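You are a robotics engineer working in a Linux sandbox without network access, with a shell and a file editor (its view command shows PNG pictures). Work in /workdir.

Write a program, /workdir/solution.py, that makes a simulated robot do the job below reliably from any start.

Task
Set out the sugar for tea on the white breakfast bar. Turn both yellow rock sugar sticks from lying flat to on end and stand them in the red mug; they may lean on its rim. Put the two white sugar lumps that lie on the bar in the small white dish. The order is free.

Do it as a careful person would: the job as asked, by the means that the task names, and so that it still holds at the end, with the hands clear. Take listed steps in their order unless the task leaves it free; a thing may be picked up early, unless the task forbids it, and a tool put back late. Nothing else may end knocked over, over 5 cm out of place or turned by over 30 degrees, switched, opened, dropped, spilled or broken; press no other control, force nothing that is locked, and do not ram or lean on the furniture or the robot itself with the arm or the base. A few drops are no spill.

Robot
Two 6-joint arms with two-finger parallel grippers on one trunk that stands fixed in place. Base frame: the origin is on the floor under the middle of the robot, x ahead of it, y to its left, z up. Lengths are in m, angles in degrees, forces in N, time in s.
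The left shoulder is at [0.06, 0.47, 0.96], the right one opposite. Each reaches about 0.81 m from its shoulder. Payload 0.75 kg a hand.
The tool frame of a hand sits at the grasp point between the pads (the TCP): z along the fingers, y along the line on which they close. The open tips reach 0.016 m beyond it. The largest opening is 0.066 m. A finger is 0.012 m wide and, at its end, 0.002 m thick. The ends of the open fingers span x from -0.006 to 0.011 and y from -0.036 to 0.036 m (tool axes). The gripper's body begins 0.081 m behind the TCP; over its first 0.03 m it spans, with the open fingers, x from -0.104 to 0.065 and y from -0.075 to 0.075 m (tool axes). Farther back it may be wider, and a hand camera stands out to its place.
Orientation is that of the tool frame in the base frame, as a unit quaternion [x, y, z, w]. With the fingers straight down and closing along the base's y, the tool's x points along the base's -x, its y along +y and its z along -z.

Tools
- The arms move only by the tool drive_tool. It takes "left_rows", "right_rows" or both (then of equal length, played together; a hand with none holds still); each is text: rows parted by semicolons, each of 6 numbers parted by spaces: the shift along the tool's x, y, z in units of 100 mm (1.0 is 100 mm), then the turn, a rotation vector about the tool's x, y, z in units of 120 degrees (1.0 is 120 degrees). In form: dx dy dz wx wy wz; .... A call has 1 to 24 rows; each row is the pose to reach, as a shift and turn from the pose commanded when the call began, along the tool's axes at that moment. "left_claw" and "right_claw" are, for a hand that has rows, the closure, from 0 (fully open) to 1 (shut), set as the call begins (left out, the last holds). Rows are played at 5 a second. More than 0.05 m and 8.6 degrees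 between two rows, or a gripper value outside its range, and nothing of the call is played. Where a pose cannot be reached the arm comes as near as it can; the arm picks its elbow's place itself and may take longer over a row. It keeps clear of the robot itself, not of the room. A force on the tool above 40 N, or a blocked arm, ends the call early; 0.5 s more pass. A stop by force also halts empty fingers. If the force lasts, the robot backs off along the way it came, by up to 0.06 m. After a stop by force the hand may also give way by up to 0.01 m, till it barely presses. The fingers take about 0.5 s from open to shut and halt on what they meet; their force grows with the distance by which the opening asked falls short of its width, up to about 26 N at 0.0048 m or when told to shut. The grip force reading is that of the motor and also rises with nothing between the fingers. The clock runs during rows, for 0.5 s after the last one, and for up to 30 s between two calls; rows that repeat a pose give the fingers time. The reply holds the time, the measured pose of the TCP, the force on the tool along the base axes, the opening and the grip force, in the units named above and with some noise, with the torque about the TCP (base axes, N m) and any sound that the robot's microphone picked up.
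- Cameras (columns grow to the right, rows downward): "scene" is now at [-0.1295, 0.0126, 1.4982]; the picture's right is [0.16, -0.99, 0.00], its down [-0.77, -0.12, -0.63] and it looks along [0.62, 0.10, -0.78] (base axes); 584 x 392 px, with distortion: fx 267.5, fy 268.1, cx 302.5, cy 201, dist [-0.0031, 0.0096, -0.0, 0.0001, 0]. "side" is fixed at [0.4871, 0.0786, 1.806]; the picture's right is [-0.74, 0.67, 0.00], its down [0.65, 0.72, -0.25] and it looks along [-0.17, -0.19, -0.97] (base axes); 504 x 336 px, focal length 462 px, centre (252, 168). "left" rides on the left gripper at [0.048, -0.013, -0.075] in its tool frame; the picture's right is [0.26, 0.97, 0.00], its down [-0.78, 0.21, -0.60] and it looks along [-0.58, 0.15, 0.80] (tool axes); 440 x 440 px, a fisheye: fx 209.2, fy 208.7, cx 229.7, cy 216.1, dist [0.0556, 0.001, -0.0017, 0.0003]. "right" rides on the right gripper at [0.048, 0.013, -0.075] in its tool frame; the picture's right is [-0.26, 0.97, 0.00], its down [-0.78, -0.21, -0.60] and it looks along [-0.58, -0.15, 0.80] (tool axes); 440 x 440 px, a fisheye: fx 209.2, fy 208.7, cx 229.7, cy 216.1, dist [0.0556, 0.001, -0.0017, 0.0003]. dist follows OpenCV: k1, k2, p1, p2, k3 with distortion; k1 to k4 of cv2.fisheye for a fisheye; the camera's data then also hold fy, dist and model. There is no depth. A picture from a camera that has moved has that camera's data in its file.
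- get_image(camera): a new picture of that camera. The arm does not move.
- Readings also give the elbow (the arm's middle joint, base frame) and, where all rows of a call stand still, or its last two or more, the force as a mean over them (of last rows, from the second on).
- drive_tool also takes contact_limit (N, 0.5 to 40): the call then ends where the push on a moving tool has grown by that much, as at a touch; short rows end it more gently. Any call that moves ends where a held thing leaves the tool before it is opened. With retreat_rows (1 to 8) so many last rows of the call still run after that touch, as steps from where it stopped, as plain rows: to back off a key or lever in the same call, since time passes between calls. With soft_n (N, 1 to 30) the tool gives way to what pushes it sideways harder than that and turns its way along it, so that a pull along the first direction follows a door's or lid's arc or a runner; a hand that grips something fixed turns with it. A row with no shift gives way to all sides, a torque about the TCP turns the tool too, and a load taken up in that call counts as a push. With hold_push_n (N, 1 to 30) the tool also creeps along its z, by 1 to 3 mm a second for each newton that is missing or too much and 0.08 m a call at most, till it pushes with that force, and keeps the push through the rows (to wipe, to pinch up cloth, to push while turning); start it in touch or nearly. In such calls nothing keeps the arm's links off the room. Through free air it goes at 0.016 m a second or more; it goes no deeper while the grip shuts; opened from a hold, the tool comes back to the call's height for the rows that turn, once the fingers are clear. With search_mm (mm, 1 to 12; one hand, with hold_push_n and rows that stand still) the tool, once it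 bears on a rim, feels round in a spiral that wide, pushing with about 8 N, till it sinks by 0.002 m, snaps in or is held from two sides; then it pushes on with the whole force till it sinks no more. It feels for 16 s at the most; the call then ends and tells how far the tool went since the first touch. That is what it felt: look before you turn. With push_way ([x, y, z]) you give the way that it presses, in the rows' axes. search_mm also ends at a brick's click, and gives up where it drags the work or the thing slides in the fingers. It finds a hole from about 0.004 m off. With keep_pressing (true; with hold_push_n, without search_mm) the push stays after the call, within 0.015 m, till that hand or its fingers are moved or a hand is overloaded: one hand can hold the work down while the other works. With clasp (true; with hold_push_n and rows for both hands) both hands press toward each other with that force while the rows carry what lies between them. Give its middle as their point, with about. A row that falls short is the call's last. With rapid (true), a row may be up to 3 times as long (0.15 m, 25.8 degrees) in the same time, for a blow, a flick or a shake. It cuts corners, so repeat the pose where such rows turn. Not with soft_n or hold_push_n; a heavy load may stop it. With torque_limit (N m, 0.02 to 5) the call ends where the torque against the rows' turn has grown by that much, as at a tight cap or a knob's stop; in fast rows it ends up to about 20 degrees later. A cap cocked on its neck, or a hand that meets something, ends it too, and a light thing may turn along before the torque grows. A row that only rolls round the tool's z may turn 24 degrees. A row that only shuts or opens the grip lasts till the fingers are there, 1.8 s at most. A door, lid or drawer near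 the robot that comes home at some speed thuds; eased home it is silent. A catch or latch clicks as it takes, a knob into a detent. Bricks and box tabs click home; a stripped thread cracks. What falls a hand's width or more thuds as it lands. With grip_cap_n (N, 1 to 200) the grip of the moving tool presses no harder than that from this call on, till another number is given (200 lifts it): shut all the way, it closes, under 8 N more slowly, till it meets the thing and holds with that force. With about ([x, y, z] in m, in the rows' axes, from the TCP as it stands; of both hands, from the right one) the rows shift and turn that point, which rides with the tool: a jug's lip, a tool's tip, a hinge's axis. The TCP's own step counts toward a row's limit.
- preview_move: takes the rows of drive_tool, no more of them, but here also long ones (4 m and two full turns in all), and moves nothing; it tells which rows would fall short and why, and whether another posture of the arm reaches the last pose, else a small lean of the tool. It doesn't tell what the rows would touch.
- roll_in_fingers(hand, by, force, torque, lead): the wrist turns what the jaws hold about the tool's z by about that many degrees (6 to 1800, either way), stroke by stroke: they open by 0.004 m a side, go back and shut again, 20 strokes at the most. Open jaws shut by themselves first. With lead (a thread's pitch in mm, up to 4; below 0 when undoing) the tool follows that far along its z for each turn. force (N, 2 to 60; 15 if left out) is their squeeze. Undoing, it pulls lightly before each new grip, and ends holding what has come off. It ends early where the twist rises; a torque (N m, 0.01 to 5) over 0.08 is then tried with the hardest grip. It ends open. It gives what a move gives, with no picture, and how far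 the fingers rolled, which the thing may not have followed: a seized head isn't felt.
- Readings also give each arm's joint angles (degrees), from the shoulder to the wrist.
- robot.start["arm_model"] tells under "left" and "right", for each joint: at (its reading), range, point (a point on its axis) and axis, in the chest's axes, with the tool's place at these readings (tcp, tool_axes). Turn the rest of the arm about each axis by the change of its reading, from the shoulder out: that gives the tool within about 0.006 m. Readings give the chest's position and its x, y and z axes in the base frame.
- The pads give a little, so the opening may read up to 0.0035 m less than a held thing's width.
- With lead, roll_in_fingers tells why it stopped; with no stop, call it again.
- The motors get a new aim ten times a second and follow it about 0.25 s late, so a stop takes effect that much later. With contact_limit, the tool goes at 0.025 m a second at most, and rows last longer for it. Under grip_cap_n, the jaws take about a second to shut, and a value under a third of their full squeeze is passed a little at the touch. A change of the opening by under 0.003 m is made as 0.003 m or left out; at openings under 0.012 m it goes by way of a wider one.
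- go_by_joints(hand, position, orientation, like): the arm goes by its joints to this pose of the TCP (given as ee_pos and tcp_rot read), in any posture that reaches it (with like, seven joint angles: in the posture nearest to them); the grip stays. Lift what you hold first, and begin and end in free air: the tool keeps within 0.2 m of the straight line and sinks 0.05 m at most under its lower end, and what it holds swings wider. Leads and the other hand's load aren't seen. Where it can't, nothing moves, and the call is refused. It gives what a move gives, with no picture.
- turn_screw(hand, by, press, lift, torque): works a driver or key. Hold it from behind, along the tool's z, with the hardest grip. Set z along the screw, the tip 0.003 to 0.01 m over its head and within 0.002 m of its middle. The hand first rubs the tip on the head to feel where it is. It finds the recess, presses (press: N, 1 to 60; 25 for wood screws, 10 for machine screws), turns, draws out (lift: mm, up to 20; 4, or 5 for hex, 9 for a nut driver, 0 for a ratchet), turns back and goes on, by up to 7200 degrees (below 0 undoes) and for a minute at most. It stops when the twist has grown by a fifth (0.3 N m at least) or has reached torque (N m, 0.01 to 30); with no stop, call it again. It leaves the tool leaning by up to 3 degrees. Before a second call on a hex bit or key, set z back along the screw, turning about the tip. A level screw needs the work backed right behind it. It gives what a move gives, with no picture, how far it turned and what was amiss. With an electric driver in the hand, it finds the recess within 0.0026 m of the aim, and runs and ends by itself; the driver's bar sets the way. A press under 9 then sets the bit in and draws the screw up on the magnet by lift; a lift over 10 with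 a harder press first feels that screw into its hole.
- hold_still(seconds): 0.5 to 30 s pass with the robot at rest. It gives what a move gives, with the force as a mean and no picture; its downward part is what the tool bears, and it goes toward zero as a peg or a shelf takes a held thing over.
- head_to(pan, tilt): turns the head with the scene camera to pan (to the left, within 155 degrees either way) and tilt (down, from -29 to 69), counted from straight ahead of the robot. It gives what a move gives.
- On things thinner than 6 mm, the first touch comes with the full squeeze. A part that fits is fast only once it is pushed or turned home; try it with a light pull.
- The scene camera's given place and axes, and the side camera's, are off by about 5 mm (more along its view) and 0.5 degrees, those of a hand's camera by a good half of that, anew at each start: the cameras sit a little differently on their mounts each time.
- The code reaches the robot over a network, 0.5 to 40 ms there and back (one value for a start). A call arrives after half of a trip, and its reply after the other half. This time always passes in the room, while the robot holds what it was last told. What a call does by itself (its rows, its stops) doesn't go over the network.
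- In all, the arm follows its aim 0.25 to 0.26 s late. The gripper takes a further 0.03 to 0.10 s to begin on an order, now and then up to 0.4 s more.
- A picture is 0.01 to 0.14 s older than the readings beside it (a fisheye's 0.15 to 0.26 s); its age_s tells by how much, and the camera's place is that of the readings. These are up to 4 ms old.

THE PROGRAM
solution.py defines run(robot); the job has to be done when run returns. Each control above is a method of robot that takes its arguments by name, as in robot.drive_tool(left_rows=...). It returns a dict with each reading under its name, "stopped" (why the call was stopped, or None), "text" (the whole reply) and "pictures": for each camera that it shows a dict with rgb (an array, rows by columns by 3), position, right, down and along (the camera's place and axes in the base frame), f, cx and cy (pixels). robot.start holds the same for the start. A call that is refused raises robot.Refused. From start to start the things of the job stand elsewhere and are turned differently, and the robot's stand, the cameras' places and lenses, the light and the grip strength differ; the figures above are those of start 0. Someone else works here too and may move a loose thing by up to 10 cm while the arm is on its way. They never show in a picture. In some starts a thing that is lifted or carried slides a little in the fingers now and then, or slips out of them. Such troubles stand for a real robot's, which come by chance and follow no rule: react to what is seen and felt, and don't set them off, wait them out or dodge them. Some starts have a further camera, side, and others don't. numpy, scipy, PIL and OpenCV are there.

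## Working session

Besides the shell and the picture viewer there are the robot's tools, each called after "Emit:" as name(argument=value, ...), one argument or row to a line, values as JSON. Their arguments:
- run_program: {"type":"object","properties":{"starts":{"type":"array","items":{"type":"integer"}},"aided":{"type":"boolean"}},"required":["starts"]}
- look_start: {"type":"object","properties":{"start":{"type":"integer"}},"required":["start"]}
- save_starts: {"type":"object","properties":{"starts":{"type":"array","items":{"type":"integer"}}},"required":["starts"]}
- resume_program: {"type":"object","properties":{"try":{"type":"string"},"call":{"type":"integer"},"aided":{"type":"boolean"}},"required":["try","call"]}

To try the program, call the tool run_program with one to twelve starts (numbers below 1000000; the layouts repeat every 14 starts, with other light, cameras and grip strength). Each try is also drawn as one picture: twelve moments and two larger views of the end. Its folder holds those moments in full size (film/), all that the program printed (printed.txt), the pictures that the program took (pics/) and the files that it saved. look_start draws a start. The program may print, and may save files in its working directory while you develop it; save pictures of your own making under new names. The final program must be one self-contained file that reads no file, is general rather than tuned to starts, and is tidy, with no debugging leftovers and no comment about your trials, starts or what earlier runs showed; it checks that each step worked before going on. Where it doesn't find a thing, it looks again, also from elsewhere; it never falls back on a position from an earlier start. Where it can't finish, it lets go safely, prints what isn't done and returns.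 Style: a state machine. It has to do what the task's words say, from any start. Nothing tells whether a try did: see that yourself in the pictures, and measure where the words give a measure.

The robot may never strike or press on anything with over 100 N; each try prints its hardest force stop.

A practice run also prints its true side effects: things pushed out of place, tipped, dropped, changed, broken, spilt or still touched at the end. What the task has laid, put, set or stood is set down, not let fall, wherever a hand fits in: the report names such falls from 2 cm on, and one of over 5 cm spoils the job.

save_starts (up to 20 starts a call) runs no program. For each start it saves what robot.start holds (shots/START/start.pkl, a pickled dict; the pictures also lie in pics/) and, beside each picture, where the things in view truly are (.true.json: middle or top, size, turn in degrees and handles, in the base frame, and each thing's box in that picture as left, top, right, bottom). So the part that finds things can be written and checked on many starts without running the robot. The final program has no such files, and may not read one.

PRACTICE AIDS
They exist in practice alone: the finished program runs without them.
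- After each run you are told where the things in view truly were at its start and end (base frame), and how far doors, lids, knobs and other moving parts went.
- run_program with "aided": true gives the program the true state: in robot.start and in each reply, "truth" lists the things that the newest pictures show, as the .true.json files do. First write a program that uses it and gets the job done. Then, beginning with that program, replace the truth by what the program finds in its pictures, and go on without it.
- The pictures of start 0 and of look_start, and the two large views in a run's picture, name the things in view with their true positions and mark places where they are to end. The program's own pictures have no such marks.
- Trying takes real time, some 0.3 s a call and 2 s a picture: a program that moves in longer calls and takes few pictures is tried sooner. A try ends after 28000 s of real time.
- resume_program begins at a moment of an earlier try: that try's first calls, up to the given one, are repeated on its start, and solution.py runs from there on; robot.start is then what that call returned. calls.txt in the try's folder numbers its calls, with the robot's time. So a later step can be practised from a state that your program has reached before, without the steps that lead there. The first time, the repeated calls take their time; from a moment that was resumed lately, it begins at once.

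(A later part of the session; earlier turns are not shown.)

View /workdir/runs/023_start421/film.png

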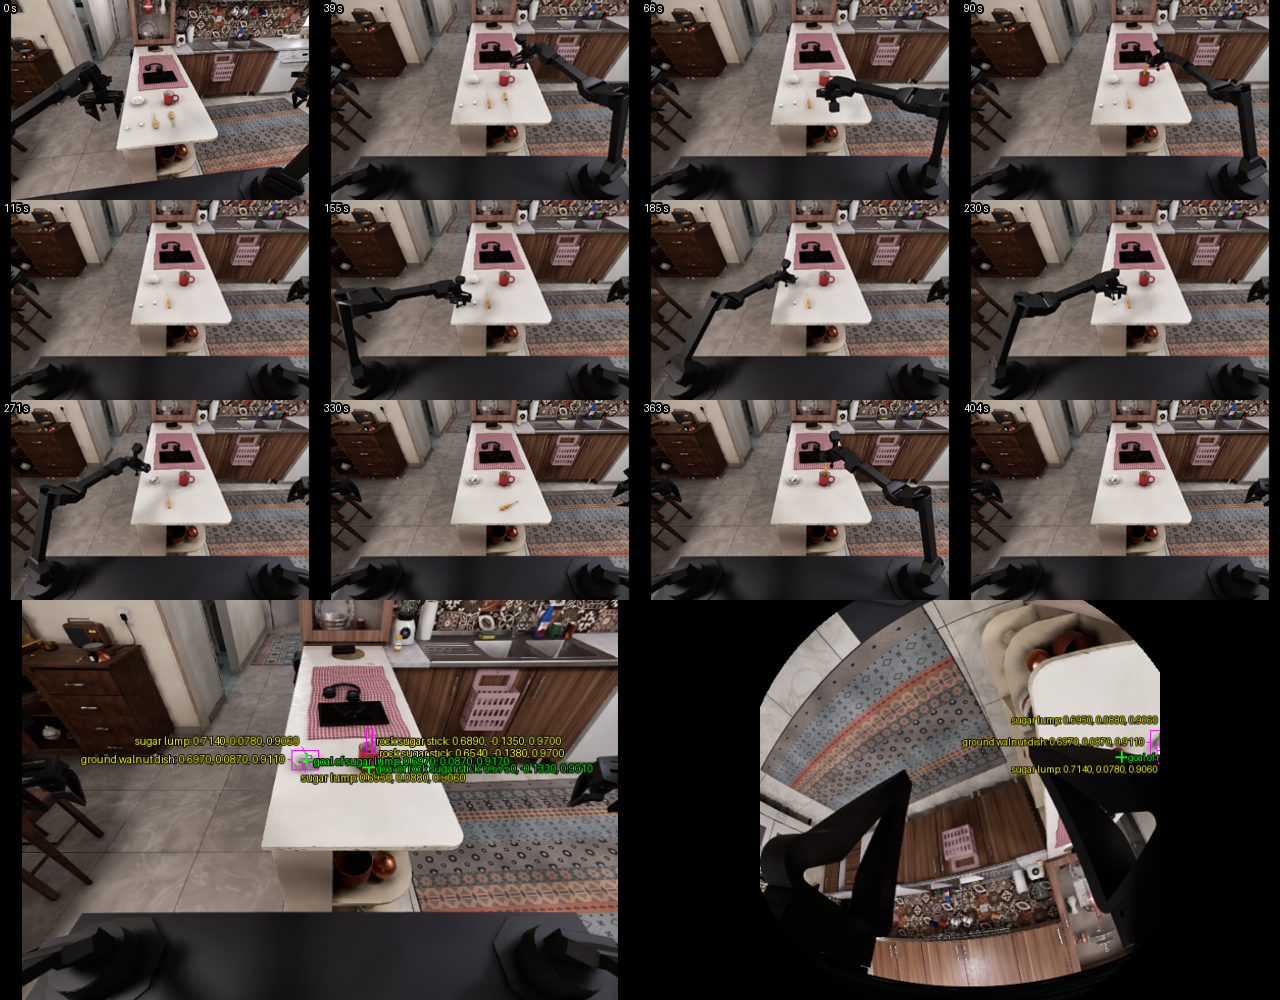

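```bash
cd /workdir && cat runs/023_start421/printed.txt | head -50 && cat src/a_geometry.py src/d_arm.py
```

```text
Done: both sticks stand in the mug and both lumps lie in the
"""Set out the sugar: two rock sugar sticks on end in the mug, two lumps in the dish.

The head camera maps the bar. Every hand-camera picture refines that map together with the
arm's own joint errors, so grasps and set-downs are planned in true, not read, coordinates.
A state machine (class Job) moves one piece at a time and checks each step.
"""
import copy
import itertools
from contextlib import suppress
from dataclasses import dataclass, replace
from functools import partial

import cv2
import numpy as np
from scipy.optimize import least_squares
from scipy.spatial.transform import Rotation

DEG = np.pi / 180
UP = np.array([0.0, 0.0, 1.0])

# Sizes of the things (m); heights count from the bar's top.
MUG_INNER, MUG_OUTER, MUG_HEIGHT, MUG_FLOOR = 0.0325, 0.036, 0.085, 0.006
LINING_HEIGHT, LINING_RADIUS = 0.083, 0.0335  # where the mug's white inside is seen to meet its red rim
MUG_HANDLE = np.array([[0.050, 0.072], [0.062, 0.067], [0.068, 0.055], [0.068, 0.040],
                       [0.063, 0.027], [0.050, 0.020]])
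DISH_RIM, DISH_FLAT, DISH_HEIGHT, DISH_FLOOR = 0.046, 0.026, 0.031, 0.004
LUMP_SIDE, LUMP_HEIGHT = 0.018, 0.015
STICK_LENGTH, SUGAR_LENGTH, SUGAR_SIDE, WOOD_RADIUS = 0.138, 0.061, 0.016, 0.002
HANDLE_END = STICK_LENGTH - SUGAR_LENGTH / 2

# The gripper, in tool axes.
MAX_OPENING = 0.066
TIP_X, TIP_Z = (-0.002, 0.009), 0.016
FINGERTIPS = np.array([0.0035, 0, TIP_Z])


# ---------------------------------------------------------------- geometry

def norm(v):
    return np.sqrt(np.einsum("...i,...i", v, v))


def unit(angle):
    return np.stack([np.cos(angle), np.sin(angle)], -1)


def bearing(v):
    return np.arctan2(v[..., 1], v[..., 0])


def wrap(angle, period=2 * np.pi):
    return (angle + period / 2) % period - period / 2


def at_height(xy, z):
    xy = np.asarray(xy, float)[..., :2]
    return np.concatenate([xy, np.zeros_like(xy[..., :1]) + np.asarray(z)[..., None]], -1)


def grid(*axes):
    """All combinations of the given values, one flat array for each axis."""
    return [a.ravel() for a in np.meshgrid(*axes, indexing="ij")]


def rot(axis, angle):
    angle = np.asarray(angle, float)
    m = np.zeros(angle.shape + (3, 3))
    i, j = (axis + 1) % 3, (axis + 2) % 3
    m[..., axis, axis] = 1
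    m[..., i, i] = m[..., j, j] = np.cos(angle)
    m[..., j, i] = np.sin(angle)
    m[..., i, j] = -m[..., j, i]
    return m


def apply(axes, v):
    return (axes @ np.asarray(v, float)[..., None])[..., 0]


def carried(pos, axes, points):
    """Points given in a frame's own axes, for one pose of that frame or for many."""
    return pos[..., None, :] + points @ np.swapaxes(axes, -1, -2)


def tool_axes(heading, tilt):
    """Fingers down and camera facing `heading`, then tipped forward by `tilt`."""
    return rot(2, heading) @ rot(1, np.pi - np.asarray(tilt))


def segment_distance(points, a, b):
    along = b - a
    t = np.clip((points - a) @ along / max(along @ along, 1e-12), 0, 1)
    return norm(points - a - t[..., None] * along)


def box_corners(x, y, z):
    return np.stack(grid(x, y, z), -1)


def circle(centre, radius, count=16):
    return centre + at_height(radius * unit(np.arange(count) * 2 * np.pi / count), 0.0)


def stick_body(points):
    """Sugar and handle as two convex sets of points, from a stick's sugar end, neck and handle end."""
    end, neck, tip = points
    ball = np.r_[np.eye(3), -np.eye(3), box_corners(*[[-0.6, 0.6]] * 3)]
    inset = (neck - end) * 0.05
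    return [np.r_[end + inset + 0.011 * ball, neck - inset + 0.011 * ball],
            np.r_[neck + 0.003 * ball, tip + 0.003 * ball]]


class Chain:
    """Kinematics of one arm; all methods take one posture or an array of them."""

    def __init__(self, model, chest):
        keep = [0, 1, 3, 4, 5, 6]
        point, axis = np.array(model["point"]), np.array(model["axis"])
        self.limits = np.array(model["range"])[keep] * DEG
        self.sign = np.sign(axis[0, 2])
        self.shoulder, self.seat = point[1] + np.array(chest), np.eye(3)
        upper = point[3] - point[1]
        self.upper, self.fore = norm(upper), norm(point[5] - point[3])
        self.hand = norm(np.array(model["tcp"]) - point[5])
        outward = np.cross(axis[1], UP)
        self.crook = np.arctan2(upper @ outward, upper[2]) - model["at"][1] * DEG

    def reseated(self, shift, tilt):
        """The same arm with its base shifted, and tilted about x and y."""
        other = copy.copy(self)
        other.shoulder, other.seat = self.shoulder + shift, rot(0, tilt[0]) @ rot(1, tilt[1])
        return other

    def frames(self, q):
        """Elbow, wrist, TCP and tool axes."""
        q = np.moveaxis(np.asarray(q), -1, 0)
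        base = self.seat @ rot(2, self.sign * q[0])
        elbow = self.shoulder + (base @ rot(1, q[1] + self.crook))[..., 2] * self.upper
        fore = base @ rot(1, q[1] + q[2])
        wrist = elbow + fore[..., 2] * self.fore
        axes = fore @ rot(2, self.sign * q[3]) @ rot(1, q[4]) @ rot(2, self.sign * q[5])
        return elbow, wrist, wrist + axes[..., 2] * self.hand, axes

    def pose(self, q):
        return self.frames(q)[2:]

    def joints(self, pos, axes, near=None):
        """The elbow-up posture for a pose (NaN beyond reach); `near` picks the wrist's branch."""
        wrist = (pos - axes[..., 2] * self.hand - self.shoulder) @ self.seat
        cosine = (norm(wrist) ** 2 - self.upper ** 2 - self.fore ** 2) / (2 * self.upper * self.fore)
        bend = np.where(np.abs(cosine) <= 1, np.arccos(np.clip(cosine, -1, 1)), np.nan)
        lean = (np.arctan2(norm(wrist[..., :2]), wrist[..., 2])
                - np.arctan2(self.fore * np.sin(bend), self.upper + self.fore * np.cos(bend)))
        m = np.swapaxes(self.seat @ rot(2, bearing(wrist)) @ rot(1, lean + bend), -1, -2) @ axes
        q = np.stack([self.sign * bearing(wrist), lean - self.crook, bend + self.crook,
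                      self.sign * np.arctan2(m[..., 1, 2], m[..., 0, 2]),
                      np.arccos(np.clip(m[..., 2, 2], -1, 1)),
                      self.sign * np.arctan2(m[..., 2, 1], -m[..., 2, 0])], -1)
        if near is None:
            return q
        twin = q * [1, 1, 1, 1, -1, 1] + [0, 0, 0, np.pi, 0, np.pi]
        q, twin = near + wrap(q - near), near + wrap(twin - near)
        return np.where((norm(twin - near) < norm(q - near))[..., None], twin, q)

    def lever(self, q):
        """Level distance from the shoulder to the hand's weight, in the plane of the arm (m)."""
        _, wrist, pos, _ = self.frames(q)
        return ((wrist + pos) / 2 - self.shoulder)[:2] @ unit(self.sign * q[0])


# ---------------------------------------------------------------- the arms

BRISK, EASY, SLOW = (0.03, 6 * DEG), (0.018, 5 * DEG), (0.006, 2 * DEG)  # shift and turn of one row
ROW_LIMIT = 0.045, 8 * DEG
ELBOW_PACE = np.array([[38, 48, 65], [1.3, 3.5, 9]]) * DEG  # near full stretch, haste reads as force
STRETCHED = 58 * DEG
FRICTION = np.array([0.12, 0.95, 0.35, 0.15, 0.18, 0.15]) * DEG  # how far each joint trails its command
# At the shoulder: the offset at a middling lever arm, and the growth of offset and friction per metre of it.
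MID_LEVER, SHOULDER_OFFSET, SHOULDER_SAG, SHOULDER_FRICTION = 0.45, 0.55 * DEG, 4.0 * DEG, 1.3 * DEG


class Halted(Exception):
    """A move or the check after it has failed."""


def turn_between(a, b):
    return Rotation.from_matrix(b @ np.swapaxes(a, -1, -2)).as_rotvec()


def between(start, end, count):
    """Poses evenly spaced along a straight line, both ends included."""
    share = np.linspace(0, 1, count)[:, None]
    turns = Rotation.from_rotvec(turn_between(start[1], end[1]) * share).as_matrix()
    return start[0] + (end[0] - start[0]) * share, turns @ start[1]


def in_rows(start, poses):
    """The same poses, with more in between wherever a step is too long for one row."""
    for pose in poses:
        size = max(norm(pose[0] - start[0]) / ROW_LIMIT[0], norm(turn_between(start[1], pose[1])) / ROW_LIMIT[1])
        yield from list(zip(*between(start, pose, 2 + int(size))))[1:]
        start = pose


class Arm:
    """Moves one arm. Postures and poses passed in and out are true ones, as the map reckons them."""

    def __init__(self, robot, world, hand):
        self.robot, self.world, self.hand, self.model = robot, world, hand, world.models[hand]
        self.take(robot.start)
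        self.command = self.read_pose
        self.way, self.trim = np.zeros(6), np.zeros(6)
        self.mount = View(robot.start["pictures"][hand], tool=self.read_pose).mount

    def take(self, reply):
        def reading(name):
            return np.array(reply[f"{self.hand}_{name}"], float)

        self.read_pose = reading("ee_pos"), Rotation.from_quat(reading("tcp_rot")).as_matrix()
        coarse = np.delete(reading("joint angles"), 2) * DEG
        fine = self.model.joints(*self.read_pose, coarse)
        self.read = fine if np.abs(fine - coarse).max() < 3 * DEG else coarse
        self.opening = float(reading("grip_width"))

    @property
    def chain(self):
        return self.world.chain(self.hand)

    @property
    def posture(self):
        return self.read + self.world.offsets(self.hand)

    @property
    def pose(self):
        return self.chain.pose(self.posture)

    def picture(self):
        picture = self.robot.get_image(camera=self.hand)["pictures"][self.hand]
        return View(picture, self.hand, self.read, self.read_pose, self.opening)

    def play(self, poses, **options):
        """Send commanded poses as rows. After a stop the command is set anew and Halted raised."""
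        poses = list(in_rows(self.command, poses))
        for first in range(0, len(poses), 24):
            (pos, axes), part = self.command, poses[first:first + 24]
            rows = [np.r_[(p - pos) @ axes * 10, turn_between(axes, a) @ axes / (120 * DEG)] for p, a in part]
            text = ";".join(" ".join(f"{value:.5f}" for value in row) for row in rows)
            reply = self.robot.drive_tool(**{f"{self.hand}_rows": text}, **options)
            self.take(reply)
            self.command = part[-1]
            astray = (norm(self.read_pose[0] - self.command[0]) > 0.06
                      or norm(turn_between(self.read_pose[1], self.command[1])) > 8 * DEG)
            if reply["stopped"] or astray:
                self.command = self.read_pose
                self.jump(self.read_pose, self.read)
                raise Halted(reply["stopped"] or "the arm fell short")

    def jump(self, pose, read):
        """Go by the joints to a pose as it is read, in the posture nearest to these readings."""
        reply = self.robot.go_by_joints(
            hand=self.hand, position=pose[0].tolist(), orientation=Rotation.from_matrix(pose[1]).as_quat().tolist(),
            like=np.insert(read / DEG, 2, 0).tolist())
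        self.take(reply)
        self.command, self.way = self.read_pose if reply["stopped"] else pose, np.zeros(6)

    def aim(self, posture):
        """The command that brings the joints to rest at this posture, given the way they last moved."""
        command = posture - self.world.offsets(self.hand) + self.trim + FRICTION * self.way
        lever = self.model.lever(posture) - MID_LEVER
        command[1] += lever * (SHOULDER_FRICTION * self.way[1] - SHOULDER_SAG) - SHOULDER_OFFSET
        return self.model.pose(command)

    def claw(self, opening):
        return {} if opening is None else {f"{self.hand}_claw": float(np.clip(1 - opening / MAX_OPENING, 0, 1))}

    def follow(self, path, pace, opening=None, rest=2):
        """Run through a dense path of postures, easing in and out, and come to rest."""
        (pos, axes), turns = self.chain.pose(path), np.abs(np.diff(path, axis=0))
        steps = np.max([norm(np.diff(pos, axis=0)) / pace[0], norm(turn_between(axes[:-1], axes[1:])) / pace[1],
                        turns.max(1) / (1.5 * pace[1]), turns[:, 2] / np.interp(path[1:, 2], *ELBOW_PACE)], 0)
        length = np.r_[0, np.cumsum(steps + 1e-9)]
        count = int(length[-1] + 2.3)
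        speed = np.minimum(np.minimum(np.arange(count) + 1, count - np.arange(count)) * 0.35, 1)
        poses, last = [], path[0]
        for station in np.cumsum(speed) / speed.sum() * length[-1]:
            posture = np.array([np.interp(station, length, column) for column in path.T])
            self.way = np.clip(self.way + (posture - last) / (0.25 * DEG), -1, 1)
            poses.append(self.aim(posture))
            last = posture
        self.play(poses + poses[-1:] * rest, **self.claw(opening))
        if rest:
            self.trim = np.clip(self.trim + 0.6 * (path[-1] - self.posture) * self.way ** 4, -DEG, DEG)

    def raise_by(self, turn, pace):
        """Raise the arm at the shoulder. The elbow bears the same way, so that their frictions cancel."""
        self.way[1:3] = -1
        self.follow(np.linspace(self.posture, self.posture - [0, turn, min(turn / 4, DEG), 0, 0, 0], 8), pace, rest=0)

    def sweep(self, path, pace, opening=None, rest=2):
        """Follow a path through free air. From near full stretch the shoulder rises before the elbow
        bends, as the friction of both together would read as a blow."""
        bent = np.minimum(path[:, 2], STRETCHED).argmax()
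        if path[bent, 2] > path[0, 2] + DEG and path[bent, 1] < path[0, 1]:
            self.raise_by(path[0, 1] - path[bent, 1] + 2 * DEG, pace)
            self.way[1:3] = 1
            path = np.r_[np.linspace(self.posture, path[bent], 8), path[bent:]]
        self.follow(path, pace, opening, rest)

    def lift(self, height):
        self.raise_by(height / max(self.chain.lever(self.posture), 0.25), EASY)

    def glide(self, pos, axes, pace):
        """Move the tool along a straight line."""
        path = self.chain.joints(*between(self.pose, (pos, axes), 12), self.posture)
        if np.isnan(path).any():
            raise Halted("out of reach")
        self.follow(path, pace)

    def settle(self, pos, axes, within=0.0012):
        """Take out what is left of the error, sparing the shoulder, which sticks."""
        for _ in range(3):
            now = self.pose
            if norm(now[0] - pos) < within:
                break

            def error(q):
                there = self.chain.pose(q)
                return np.r_[(there[0] - pos) / 0.0005, turn_between(axes, there[1]) / DEG]

            r, slope = jacobian(error, self.posture)
            reluctance = np.diag(1 / (np.array([3, 0.25, 1, 2, 2, 3]) * DEG) ** 2)
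            change = -np.linalg.solve(slope.T @ slope + reluctance, slope.T @ r)
            way = np.where(np.abs(change) > 0.2 * FRICTION, np.sign(change), self.way)
            command = self.model.joints(*self.command, self.read) + change + 0.7 * FRICTION * (way - self.way)
            self.way = way
            self.play([self.model.pose(command)] * 2)

    def grip(self, opening, **options):
        self.play([self.command] * 5, **self.claw(opening), **options)
```

```bash
cd /workdir && cat src/e_plan.py
```

```text
# ---------------------------------------------------------------- planning

FINGER_BALLS = [  # place along the finger, radius, places across it
    (0.014, 0.002, (0.0, 0.0035, 0.007)), (0.009, 0.003, (-0.001, 0.007)), (0.002, 0.0045, (-0.003, 0.007)),
    (-0.008, 0.007, (-0.005, 0.008)), (-0.02, 0.010, (-0.007, 0.008)), (-0.035, 0.014, (-0.01, 0.008)),
    (-0.055, 0.016, (-0.016, 0.015)), (-0.07, 0.016, (-0.016, 0.015))]
BODY_BALLS = np.array(
    [(x, y, -0.09, 0.023) for x in (-0.01, 0.01) for y in (-0.062, -0.031, 0, 0.031, 0.062)]
    + [(0.053, 0, -0.087, 0.024), (-0.05, 0, -0.11, 0.028), (-0.095, 0, -0.123, 0.044)]
    + [(0, 0, z, 0.046) for z in (-0.13, -0.17, -0.21, -0.25)])

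# Pieces in their own axes: the origin is the sugar's middle, x runs along a stick to its handle.
SUGAR_BOX = {"lump": box_corners(*np.outer([LUMP_SIDE, LUMP_SIDE, LUMP_HEIGHT], [-0.5, 0.5])),
             "stick": box_corners(*np.outer([SUGAR_LENGTH, SUGAR_SIDE, SUGAR_SIDE], [-0.5, 0.5]))}
STICK_LINE = np.outer([-SUGAR_LENGTH / 2, SUGAR_LENGTH / 2, HANDLE_END], [1, 0, 0])
SUGAR_RADIUS = 0.0105
PIECE_BALLS = {"lump": np.array([(0, 0, 0, SUGAR_RADIUS)]),
               "stick": np.array([(x, 0, 0, SUGAR_RADIUS) for x in np.linspace(-0.023, 0.023, 6)]
                                 + [(x, 0, 0, WOOD_RADIUS) for x in np.linspace(0.037, HANDLE_END, 9)])}

WALLS = {"mug": np.array([[MUG_INNER + 0.002, 0], [MUG_INNER + 0.002, MUG_HEIGHT - 0.002]]),
         "dish": np.array([[DISH_FLAT + 0.002, 0.002], [DISH_RIM - 0.001, DISH_HEIGHT - 0.002]])}
EXTENT, FAR = {"mug": 0.08, "dish": 0.05, "lump": 0.011, "stick": 0.08}, 0.04

TIP_GAP, HOVER, LIFT, DROP, STEP = {"lump": 0.003, "stick": 0.0015}, 0.03, 0.04, 0.003, 0.013
SPOT_RADII = {"lump": (0.006, 0.013, 0.019), "stick": (0.012, 0.016, 0.02)}
VESSEL_GAP, STICK_GAP = 0.009, 0.022  # room wanted in a vessel, and from the top of the sugar standing there
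RELAY_COST, HOPELESS = 5.0, 40.0


class NoWay(Exception):
    """No free path or posture was found."""


@dataclass
class Hold:
    """A piece in the hand: its own axes in those of the tool, and the width that the jaws hold."""
    piece: Thing
    pos: np.ndarray
    axes: np.ndarray
    width: float

    def points(self, shape):
        return carried(self.pos, self.axes, shape)

    @property
    def anchor(self):
        """The point by which the piece is aimed: a stick's sugar end, a lump's middle."""
        return self.points(STICK_LINE)[0] if self.piece.kind == "stick" else self.pos

    def balls(self):
        balls = PIECE_BALLS[self.piece.kind]
        return np.c_[self.points(balls[:, :3]), balls[:, 3]]

    def frame(self, tool):
        """The piece's middle and axes for a pose of the tool."""
        return tool[0] + tool[1] @ self.pos, tool[1] @ self.axes

    def body(self, tool):
        if self.piece.kind == "stick":
            return stick_body(carried(*self.frame(tool), STICK_LINE))
        return [carried(*self.frame(tool), 1.3 * SUGAR_BOX["lump"])]

    def matches(self, opening):
        """Whether jaws that stopped at this opening can be holding the piece."""
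        return 0.2 * self.width < opening < self.width + 0.006

    def refit(self, views, tool, others):
        """Follow a stick that has swung or slid between the pads."""
        swing, slide, sink = grid(np.r_[0, -9:0:3, 2:30:2, 30:100:4] * DEG, np.array([0, -3, 3, 6, 10, 15]) * 0.001,
                                  np.array([0, -3, 3]) * 0.001)
        along, pivot = self.axes[:, 0], FINGERTIPS - [0, 0, 0.007]
        pivot = self.pos + along * ((pivot - self.pos) @ along)
        shift = self.pos - pivot - along * slide[:, None] - self.axes[:, 2] * sink[:, None]
        pos, axes = pivot + apply(rot(1, -swing), shift), rot(1, -swing) @ self.axes
        bodies = carried(*tool, carried(pos, axes, SUGAR_BOX["stick"]))
        fit = sum(sugar_cover(view, bodies, others) * (1 if view.hand else 0.15) for view in views)
        fit -= 0.025 * np.sqrt(np.abs(swing) / 0.1 + np.abs(slide) / 0.004 + np.abs(sink) / 0.002)
        self.pos, self.axes = pos[fit.argmax()], axes[fit.argmax()]


@dataclass
class Stroke:
    """A pose at which to grasp or let go, with the offsets of the way in and the way out."""
    cost: float
    pos: np.ndarray
    axes: np.ndarray
    entry: np.ndarray
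    exit: np.ndarray
    opening: float
    hold: Hold
    final: bool = True
    frame: tuple = None


def way_down(entry):
    """Offsets from a stroke's end in short steps, top first. A level shift is made just under the mug's rim."""
    share = np.linspace(0, 1, 2 + int(entry[..., 2].max() / STEP))
    level = np.interp(share, [0.2, 0.37], [1, 0])
    return entry[..., None, :] * np.stack([level, level, 1 - share], -1)


def hand_balls(opening, hold=None):
    fingers = [(x, side * (opening / 2 + radius), z, radius)
               for side in (-1, 1) for z, radius, across in FINGER_BALLS for x in across]
    return np.concatenate([fingers, BODY_BALLS] + ([hold.balls()] if hold else []))


def shortfall(value, wanted):
    return np.maximum(1 - value / wanted, 0) ** 2


def cheapest(costs, *extras, batch=60):
    """Near the least of costs + extras, and its index. Each extra, a function of indices that
    is never negative, is worked out only for those options that can still win."""
    order = np.argsort(costs)[:np.isfinite(costs).sum()]
    best = np.inf, None
    for first in range(0, len(order), batch):
        part = order[first:first + batch]
        totals = costs[part]
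        for extra in extras:
            hopeful = totals < best[0] - 0.3
            part, totals = part[hopeful], totals[hopeful]
            if len(part):
                totals = totals + extra(part)
        if len(part) and totals.min() < best[0]:
            best = totals.min(), part[totals.argmin()]
    return best


def grips(kind, any_end):
    """Ways to take a piece: cost, turn and skew of the hand, tilt, place along it, width, opening."""
    if kind == "lump":
        turn, skew, tilt, spare = grid(np.arange(4) * 90, [0, -12, 12], np.arange(-20, 51, 10), [0.02, 0.012])
        cost = (tilt / 30) ** 2 + (skew / 12) ** 2 + 0.3 * (spare < 0.02)
        station, width = 0 * spare, 0 * spare + LUMP_SIDE
    else:
        turn, skew, tilt, station, spare = grid(
            [0, 180] if any_end else [0], [0, -5, 5, -10, 10], np.arange(-40, 41 if any_end else 11, 5),
            [0.0, 0.05, 0.075] if any_end else [0.068, 0.08, 0.093], [0.022, 0.013])
        width = np.where(station > 0, 2 * WOOD_RADIUS, SUGAR_SIDE)
        ideal = (0, 0.05) if any_end else (-28, 0.068)
        cost = (((tilt - ideal[0]) / 22) ** 2 + (skew / 7) ** 2 + 10 * np.abs(station - ideal[1])
                + 0.3 * (spare < 0.02))
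    return cost, turn * DEG, skew * DEG, tilt * DEG, station, width, width + spare


def grip_pose(kind, turn, tilt, station):
    """The tool in the piece's axes, with the fingertips just off the bar."""
    axes = tool_axes(turn, tilt)
    height = MIDDLE_HEIGHT[kind] + 0.001 * (kind == "lump")
    depth = (height - TIP_GAP[kind] - np.ptp(TIP_X) / 2 * np.abs(np.sin(tilt))) / np.cos(tilt)
    pad = np.stack([station, 0 * station, 0 * station + height - MIDDLE_HEIGHT[kind]], -1)
    return pad - apply(axes, FINGERTIPS) + axes[..., 2] * depth[..., None], axes


class Planner:
    """Chooses grasps, set-downs, viewpoints and paths for one arm, all by least cost."""

    def __init__(self, world, arm):
        self.world, self.arm = world, arm
        self.low, self.high = self.chain.limits[:, 0] + 3 * DEG, self.chain.limits[:, 1] - 3 * DEG
        self.low[2:5] = self.chain.crook + 13 * DEG, -120 * DEG, 12 * DEG
        self.high[3] = 120 * DEG
        self.dice = np.random.default_rng(0)

    @property
    def chain(self):
        return self.arm.chain

    def strain(self, q):
        """Zero where the joints have room; infinite at full stretch, at a stop, with the wrist
        straight, or where the gripper would meet the forearm."""
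        read = q - self.world.offsets(self.arm.hand)
        room = np.minimum(read - self.low, self.high - read)
        cost = shortfall(room, np.array([5, 6, 26, 25, 18, 5]) * DEG) ** [1, 1, 2, 1, 1, 1] @ [2, 3, 60, 2, 2, 2]
        off_forearm = 0.096 + 0.095 * np.sin(q[..., 4]) * np.cos(q[..., 5]) + 0.077 * np.cos(q[..., 4])
        return np.where((room > 0).all(-1) & (off_forearm > 0), cost + 2 * shortfall(off_forearm, 0.015), np.inf)

    def variety(self, piece, count):
        """Costs that keep the arm from repeating just what has failed with this piece."""
        return piece.failures * self.dice.random(count)

    def azimuth(self, point):
        return bearing(point[:2] - self.chain.shoulder[:2])

    def facing(self, point):
        """An easy posture that points the hand toward a place."""
        azimuth = self.azimuth(point)
        reach = np.clip(norm(point[:2] - self.chain.shoulder[:2]), 0.35, 0.58)
        pos = at_height(self.chain.shoulder[:2] + unit(azimuth) * reach, self.world.bar_z + 0.13)
        return self.chain.joints(pos, tool_axes(azimuth, 25 * DEG))

    def distance_to(self, thing, points):
        world = self.world
        if thing.kind == "stick":
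            end, neck, tip = world.stick_points(thing)
            inset = (neck - end) * 0.12
            return np.minimum(segment_distance(points, end + inset, neck - inset) - SUGAR_RADIUS,
                              segment_distance(points, neck, tip) - WOOD_RADIUS)
        if thing.kind == "lump":
            return norm(points - world.middle(thing)) - SUGAR_RADIUS
        off = points - world.foot(thing)
        section = np.stack([norm(off[:, :2]), off[:, 2]], -1)
        gap = segment_distance(section, *WALLS[thing.kind]) - 0.002
        if thing is world.mug:
            aside = np.abs(wrap(HANDLE_WAYS[:, None] - world.handle_ways())).min(1) - 5 * DEG
            aside = np.interp(bearing(off), HANDLE_WAYS, np.maximum(aside, 0), period=2 * np.pi)
            turned = at_height(section[:, :1] * unit(aside), off[:, 2])
            gap = np.min([gap] + [norm(turned - [out, 0, up]) - 0.008 for out, up in MUG_HANDLE], 0)
        return gap

    def distance(self, points, radii, things=None):
        """From each set of balls to the nearest thing, up to FAR."""
        gaps, radii = np.full(points.shape[:-1], FAR), np.broadcast_to(radii, points.shape[:-1])
        for thing in self.world.obstacles() if things is None else things:
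            close = norm(points - self.world.middle(thing)) - radii < EXTENT[thing.kind] + FAR
            gaps[close] = np.minimum(gaps[close], self.distance_to(thing, points[close]) - radii[close])
        return gaps.min(-1)

    def clearance(self, q, opening, hold=None):
        """For each posture, how far arm, hand and load stay from the things and from the bar."""
        balls = hand_balls(opening, hold)
        elbow, wrist, pos, axes = self.chain.frames(q)
        forearm = wrist[..., None, :] + (elbow - wrist)[..., None, :] * np.array([[0.2], [0.4], [0.6]])
        points = np.concatenate([carried(pos, axes, balls[:, :3]), forearm], -2)
        radii = np.r_[balls[:, 3], [0.045] * 3]
        return self.distance(points, radii), (points[..., 2] - radii).min(-1) - self.world.bar_z

    def crowding(self, q, opening, hold=None, wanted=0.012):
        """Cost of coming near things or bar along each line of postures."""
        things, bar = (gap.min(-1) for gap in self.clearance(q, opening, hold))
        return np.where((things > 0) & (bar > -0.004), 8 * shortfall(things, wanted), np.inf)

    def lines(self, pos, axes, shift, count):
        """Postures from each pose along a straight shift."""
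        way = np.asarray(shift)[..., None, :] * np.linspace(0, 1, count)[:, None]
        return self.chain.joints(pos[..., None, :] + way, axes[..., None, :, :])

    def top_of(self, stroke):
        return self.chain.joints(stroke.pos + stroke.entry, stroke.axes)

    def fit_in_vessel(self, hold, vessel, pos, axes, entry):
        """For each set-down, the cost of the load's way in. It has to clear the vessel; a piece in there gives way."""
        load = hold.balls()
        way = carried(pos, axes, load[:, :3])[:, None] + way_down(entry)[:, :, None]
        tight = shortfall(self.distance(way[:, [0, -1]], load[:, 3]), VESSEL_GAP)
        return np.where(self.distance(way, load[:, 3], [vessel]).min(1) > 0, 1.5 * tight.sum(1), np.inf)

    def put_in_vessel(self, hold, near=None):
        """The best set-down in mug or dish. The first piece goes to the far side, out of the way;
        a stick enters nearer the mug's middle than where it will stand."""
        world, kind, vessel = self.world, hold.piece.kind, self.world.vessel(hold.piece)
        foot, swing = world.foot(vessel), np.array([0, -15, 15, -30, 30, -50, 50, -70, 70, -90, 90])
        spots = np.concatenate([circle(np.zeros(3), radius, 12) for radius in SPOT_RADII[kind]])
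        if kind == "stick":
            swing, lean, spot, inward, drop = grid(swing, [0, 5, -5, 9, 15, 22], range(len(spots)), [1, 0.5, 0], [DROP])
            tilt = np.pi / 2 - np.arctan2(-hold.axes[2, 0], -hold.axes[0, 0]) - lean * DEG
            cost, rise, floor = (lean / 9) ** 2, MUG_HEIGHT - MUG_FLOOR + 0.018, MUG_FLOOR
            opening, aside = hold.width + 0.014, 0.016 * unit(45 * DEG)
        else:
            swing, tilt, spot, inward, drop = grid(swing, np.r_[-10:30:10, 30:71:5] * DEG, range(len(spots)), [0],
                                                   [DROP, 0.007, 0.011, 0.016])
            level = (tool_axes(0, tilt) @ hold.axes)[:, 2, 2]
            cost = 3 * (1 - level) + tilt ** 2 + ((drop - DROP) / 0.005) ** 2
            rise, floor, opening, aside = DISH_HEIGHT + 0.008, DISH_FLOOR, hold.width + 0.008, np.array([0.013, 0])
        if not world.placed(kind, "home"):
            cost += 200 * (norm(np.c_[spots[:, 0], np.abs(spots[:, 1])] - aside) + abs(norm(spots) - norm(aside)))[spot]
        azimuth = self.azimuth(foot)
        axes, spot = tool_axes(azimuth + swing * DEG, tilt), apply(rot(2, azimuth), spots[spot])
        pos = foot + spot - apply(axes, hold.anchor)
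        pos[:, 2] += foot[2] + floor + drop - carried(pos, axes, hold.points(SUGAR_BOX[kind]))[..., 2].min(1)
        entry = UP * (rise - drop[:, None]) - spot * inward[:, None]
        exits = -axes[..., 2] * 0.045 if kind == "stick" else entry + UP * 0.015
        ends = self.lines(pos, axes, entry, 2)
        cost += (swing / 70) ** 2 + self.strain(ends).max(1) + self.variety(hold.piece, len(cost))
        if kind == "stick":
            mouth = foot + spot * (1 - 0.8 * inward[:, None]) + UP * (MUG_HEIGHT - 0.005)
            beside = foot + spot + UP * SUGAR_LENGTH
            cost += 10 * shortfall(self.distance(mouth[:, None], SUGAR_RADIUS, [vessel]), 0.02)
            cost += 3 * shortfall(self.distance(beside[:, None], SUGAR_RADIUS, world.placed(kind, "home")), STICK_GAP)
        if near is not None:
            cost += np.nan_to_num(norm(ends[:, 1] - near)) / (100 * DEG)

        def load_cost(i):
            return self.fit_in_vessel(hold, vessel, pos[i], axes[i], entry[i])

        def hand_cost(i):
            down = self.chain.joints(pos[i, None] + way_down(entry[i]), axes[i, None])
            out = self.lines(pos[i], axes[i], exits[i], 3)
            tight = np.maximum(self.crowding(down, hold.width, None, VESSEL_GAP),
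                               self.crowding(out, opening, None, VESSEL_GAP))
            return np.where(np.isfinite(self.strain(down).max(1) + self.strain(out).max(1)), tight, np.inf)

        cost, k = cheapest(cost, load_cost, hand_cost)
        return k is not None and Stroke(cost, pos[k], axes[k], entry[k], exits[k], opening, hold)

    def hold_for(self, piece, turn, tilt, station, width):
        pos, axes = grip_pose(piece.kind, turn * (piece.kind == "stick"), tilt, station)
        return Hold(piece, -pos @ axes, axes.T, width)

    def ease(self, piece, places, yaws):
        """For a piece lying at each place and yaw, the cost of taking it home in one go."""
        cost, turn, skew, tilt, station, width, _ = grips(piece.kind, False)
        best, puts = np.full(len(places), np.inf), {}
        for k in np.flatnonzero((skew == 0) & (station == station.min()))[::2]:
            if tilt[k] not in puts:
                puts[tilt[k]] = self.put_in_vessel(self.hold_for(piece, turn[k], tilt[k], station[k], width[k]))
            if puts[tilt[k]]:
                pos, axes = grip_pose(piece.kind, turn[k], tilt[k], station[k])
                q = self.lines(places + apply(rot(2, yaws), pos), rot(2, yaws) @ axes, UP * LIFT, 2)
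                best = np.minimum(best, cost[k] + puts[tilt[k]].cost + self.strain(q).max(1))
        return best

    def put_on_bar(self, places, yaws, onward, hold):
        """The best of these places to lay the piece flat, given the cost of going on from each."""
        axes = rot(2, yaws) @ hold.axes.T
        pos = places + UP * 0.002 - apply(axes, hold.pos)
        down, opening = self.lines(pos, axes, UP * LIFT, 3), hold.width + 0.016
        cost, k = cheapest(onward + self.strain(down).max(1), lambda i: self.crowding(down[i], opening, hold, 0.03))
        return k is not None and Stroke(cost + RELAY_COST, pos[k], axes[k], UP * LIFT, UP * LIFT, opening, hold, False)

    def pick(self, piece, sequel, any_end=False):
        """The best grasp, counting the cost of the set-down that `sequel` finds for it."""
        cost, turn, skew, tilt, station, width, opening = grips(piece.kind, any_end)
        pos, axes = grip_pose(piece.kind, turn + skew, tilt, station)
        middle, frame = self.world.frame(piece)
        pos, axes = middle + apply(frame, pos), frame @ axes
        down = self.lines(pos, axes, UP * LIFT, 4)
        holds = [self.hold_for(piece, *grip) for grip in zip(turn, tilt, station, width)]
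        cost = cost + self.strain(down).max(1) + 0.1 * np.nan_to_num(down[:, 0, 5]) ** 2
        cost += self.variety(piece, len(cost))
        for gap in np.unique(opening):
            fit = np.flatnonzero((opening == gap) & np.isfinite(cost))
            cost[fit] += self.crowding(down[fit], gap, None, 0.009)
        known = {}

        def later(part):
            key = holds[part[0]].pos.round(4).tobytes()
            if key not in known:
                put = sequel(holds[part[0]])
                known[key] = put.cost if put else np.inf
            return known[key]

        piece.place = "hand"
        cost, k = cheapest(cost, later, batch=1)
        piece.place = "bar"
        return k is not None and Stroke(cost, pos[k], axes[k], UP * HOVER, UP * LIFT, opening[k], holds[k],
                                        not any_end, self.world.frame(piece))

    def follow_piece(self, grasp):
        """The same grasp at the piece's newest place, or False if it is not free there."""
        old, new = grasp.frame, self.world.frame(grasp.hold.piece)
        turn = new[1] @ old[1].T
        grasp = replace(grasp, pos=new[0] + turn @ (grasp.pos - old[0]), axes=turn @ grasp.axes, frame=new)
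        down = self.lines(grasp.pos, grasp.axes, grasp.exit, 4)
        return np.isfinite(self.strain(down).max() + self.crowding(down, grasp.opening)) and grasp

    def visible(self, pos, axes, points, balls):
        """Which points the hand's camera sees from each pose, past its fingers, load and the mug."""
        lens, sight = self.arm.mount[0], self.arm.mount[1][:, 2]
        camera = pos + apply(axes, lens)
        rays = points - camera[:, None]
        local = rays @ axes / norm(rays)[..., None]
        blocks = balls[balls[:, 2] > -0.06]
        reach = norm(blocks[:, :3] - lens)
        covered = local @ (blocks[:, :3] - lens).T / reach > np.cos((blocks[:, 3] + 0.003) / reach)
        seen = (local @ sight > np.cos(53 * DEG)) & ~covered.any(-1)
        for share in np.linspace(0.1, 0.7, 7):
            off = points - rays * share - self.world.foot(self.world.mug)
            seen &= (norm(off[..., :2]) > MUG_OUTER + 0.005) | (off[..., 2] > MUG_HEIGHT)
        return seen

    def best_view(self, pos, axes, cost, points, opening, hold=None, height=0.0):
        """Of these poses, the posture that best shows the points and keeps off things and bar."""
        q = self.chain.joints(pos, axes)
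        cost = cost + self.strain(q) + 12 * (1 - self.visible(pos, axes, points, hand_balls(opening, hold)).mean(1))

        def danger(part):
            things, bar = self.clearance(q[part], opening, hold)
            low = 10 * shortfall(bar, height) if height else 0
            return np.where((things > 0.008) & (bar > 0.015), 5 * shortfall(things, FAR) + low, np.inf)

        k = cheapest(np.nan_to_num(cost, nan=np.inf, posinf=np.inf), danger)[1]
        if k is None:
            raise NoWay("no viewpoint")
        return q[k]

    def vantage(self, points, near, hold=None, tried=()):
        """A posture close to `near`, and away from camera places tried, with a wide view of the points."""
        world, middle = self.world, points.mean(0)
        opening = hold.width if hold else MAX_OPENING
        swing, nod, ahead, aside, reach = grid(
            np.array([0, -20, 20, -45, 45, -75, 75]) * DEG, np.array([0, -15, 15, -30, 30, -45, 45]) * DEG,
            [0.05, -0.2], [0, -0.4, 0.4], [0.13, 0.155, 0.18, 0.22, 0.27, 0.33])
        axes = rot(2, swing) @ self.chain.pose(near)[1] @ rot(1, -nod)
        aim = apply(axes, np.stack([ahead, aside, np.ones_like(ahead)], -1))
        camera = middle - aim / norm(aim)[:, None] * reach[:, None]
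        pos = camera - apply(axes, self.arm.mount[0])
        slant = norm(aim[:, :2]) / np.maximum(-aim[:, 2], 0.01)
        others = np.array([world.foot(t) + UP * LEVELS[t.kind] for t in world.placed()]).reshape(-1, 3)
        company = self.visible(pos, axes, others, hand_balls(opening, hold)) & (norm(others - middle) < 0.25)
        cost = 1.5 * slant ** 2 + 8 * reach + norm(self.chain.joints(pos, axes) - near) / ((35 if hold else 50) * DEG)
        cost += sum(8 * shortfall(norm(camera - earlier), 0.16) for earlier in tried) - 0.3 * company.sum(1)
        if hold:
            load = pos + apply(axes, hold.pos)
            cost += 8 * shortfall(world.margin_on_bar(load), 0.08) + 40 * load[:, 2]
        return self.best_view(pos, axes, cost, points, opening, hold, 0 if hold else 0.11)

    def close_view(self, grasp, points):
        """A posture just over a grasp, turned like it, that shows the points."""
        back, up = grid([0, 0.015, 0.03, 0.05, 0.07, -0.02], [HOVER, 0.045, 0.06])
        level = at_height(unit(bearing(grasp.axes[:, 0])), 0.0)
        pos = grasp.pos + back[:, None] * level + up[:, None] * UP
        return self.best_view(pos, np.tile(grasp.axes, (len(pos), 1, 1)), 20 * np.abs(back) + 30 * up,
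                              points, grasp.opening)

    def route(self, goal, opening, hold=None):
        """A free path to a posture. A load stays low and over bare bar; an empty hand goes far only high up."""
        start, t = self.arm.posture, np.linspace(0, 1, 41)[:, None]
        share = t * t * (3 - 2 * t)
        plain = start + (goal - start) * share
        pos, axes = self.chain.pose(plain)
        anchor = apply(axes, hold.pos if hold else FINGERTIPS)
        curved = pos + anchor
        straight = curved[0] + (curved[-1] - curved[0]) * share
        inward = at_height(-unit(self.azimuth(straight[20])), 0.0)
        bend, lift, pull, dodge = (a[:, None, None] for a in grid(
            [0, 1], [0, 0.02, 0.045, 0.08, 0.13], [0, 0.05, 0.11, -0.05], [0, -0.06, 0.06]))
        bump = np.sin(np.minimum(4 * np.minimum(t, 1 - t), 1) * np.pi / 2)
        ways = (straight + bend * (curved - straight) + bump * lift * UP
                + np.sin(np.pi * share) * (pull * inward + dodge * np.cross(UP, inward)))
        paths = self.chain.joints(ways - anchor, axes, plain)
        inner = self.strain(paths[:, 3:-3])
        cost = (inner.mean(1) + 12 * norm(np.diff(ways, axis=1)).sum(1)
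                + np.where(np.abs(np.diff(paths, axis=1)).max((1, 2)) < 20 * DEG, 0, np.inf))
        if hold:
            cost += 10 * shortfall(self.world.margin_on_bar(ways), 0.08).mean(1) + 15 * lift.ravel()
            for thing in self.world.placed():
                cost += 4 * shortfall(norm((ways - self.world.middle(thing))[..., :2]), 0.1).mean(1)
        ends = np.minimum(*self.clearance(plain[[0, -1]], opening, hold))
        allowed = np.minimum(ends + 0.25 * norm(ways[..., None, :] - curved[[0, -1]]), 0.025).min(-1)

        def danger(part):
            things, bar = self.clearance(paths[part], opening, hold)
            lack = np.maximum(allowed[part] - np.minimum(things, bar), 0).max(1)
            touch = (np.minimum(things, bar) < np.minimum(ends.min() - 0.002, 0.006)).any(1)
            low = 0 if hold else 25 * norm(curved[-1, :2] - curved[0, :2]) * shortfall(bar, 0.11).mean(1)
            return np.where(touch, np.inf, (lack / 0.004) ** 2 + low)

        k = cheapest(cost, danger, batch=15)[1]
        if k is None:
            raise NoWay("no free path")
        return paths[k]
```

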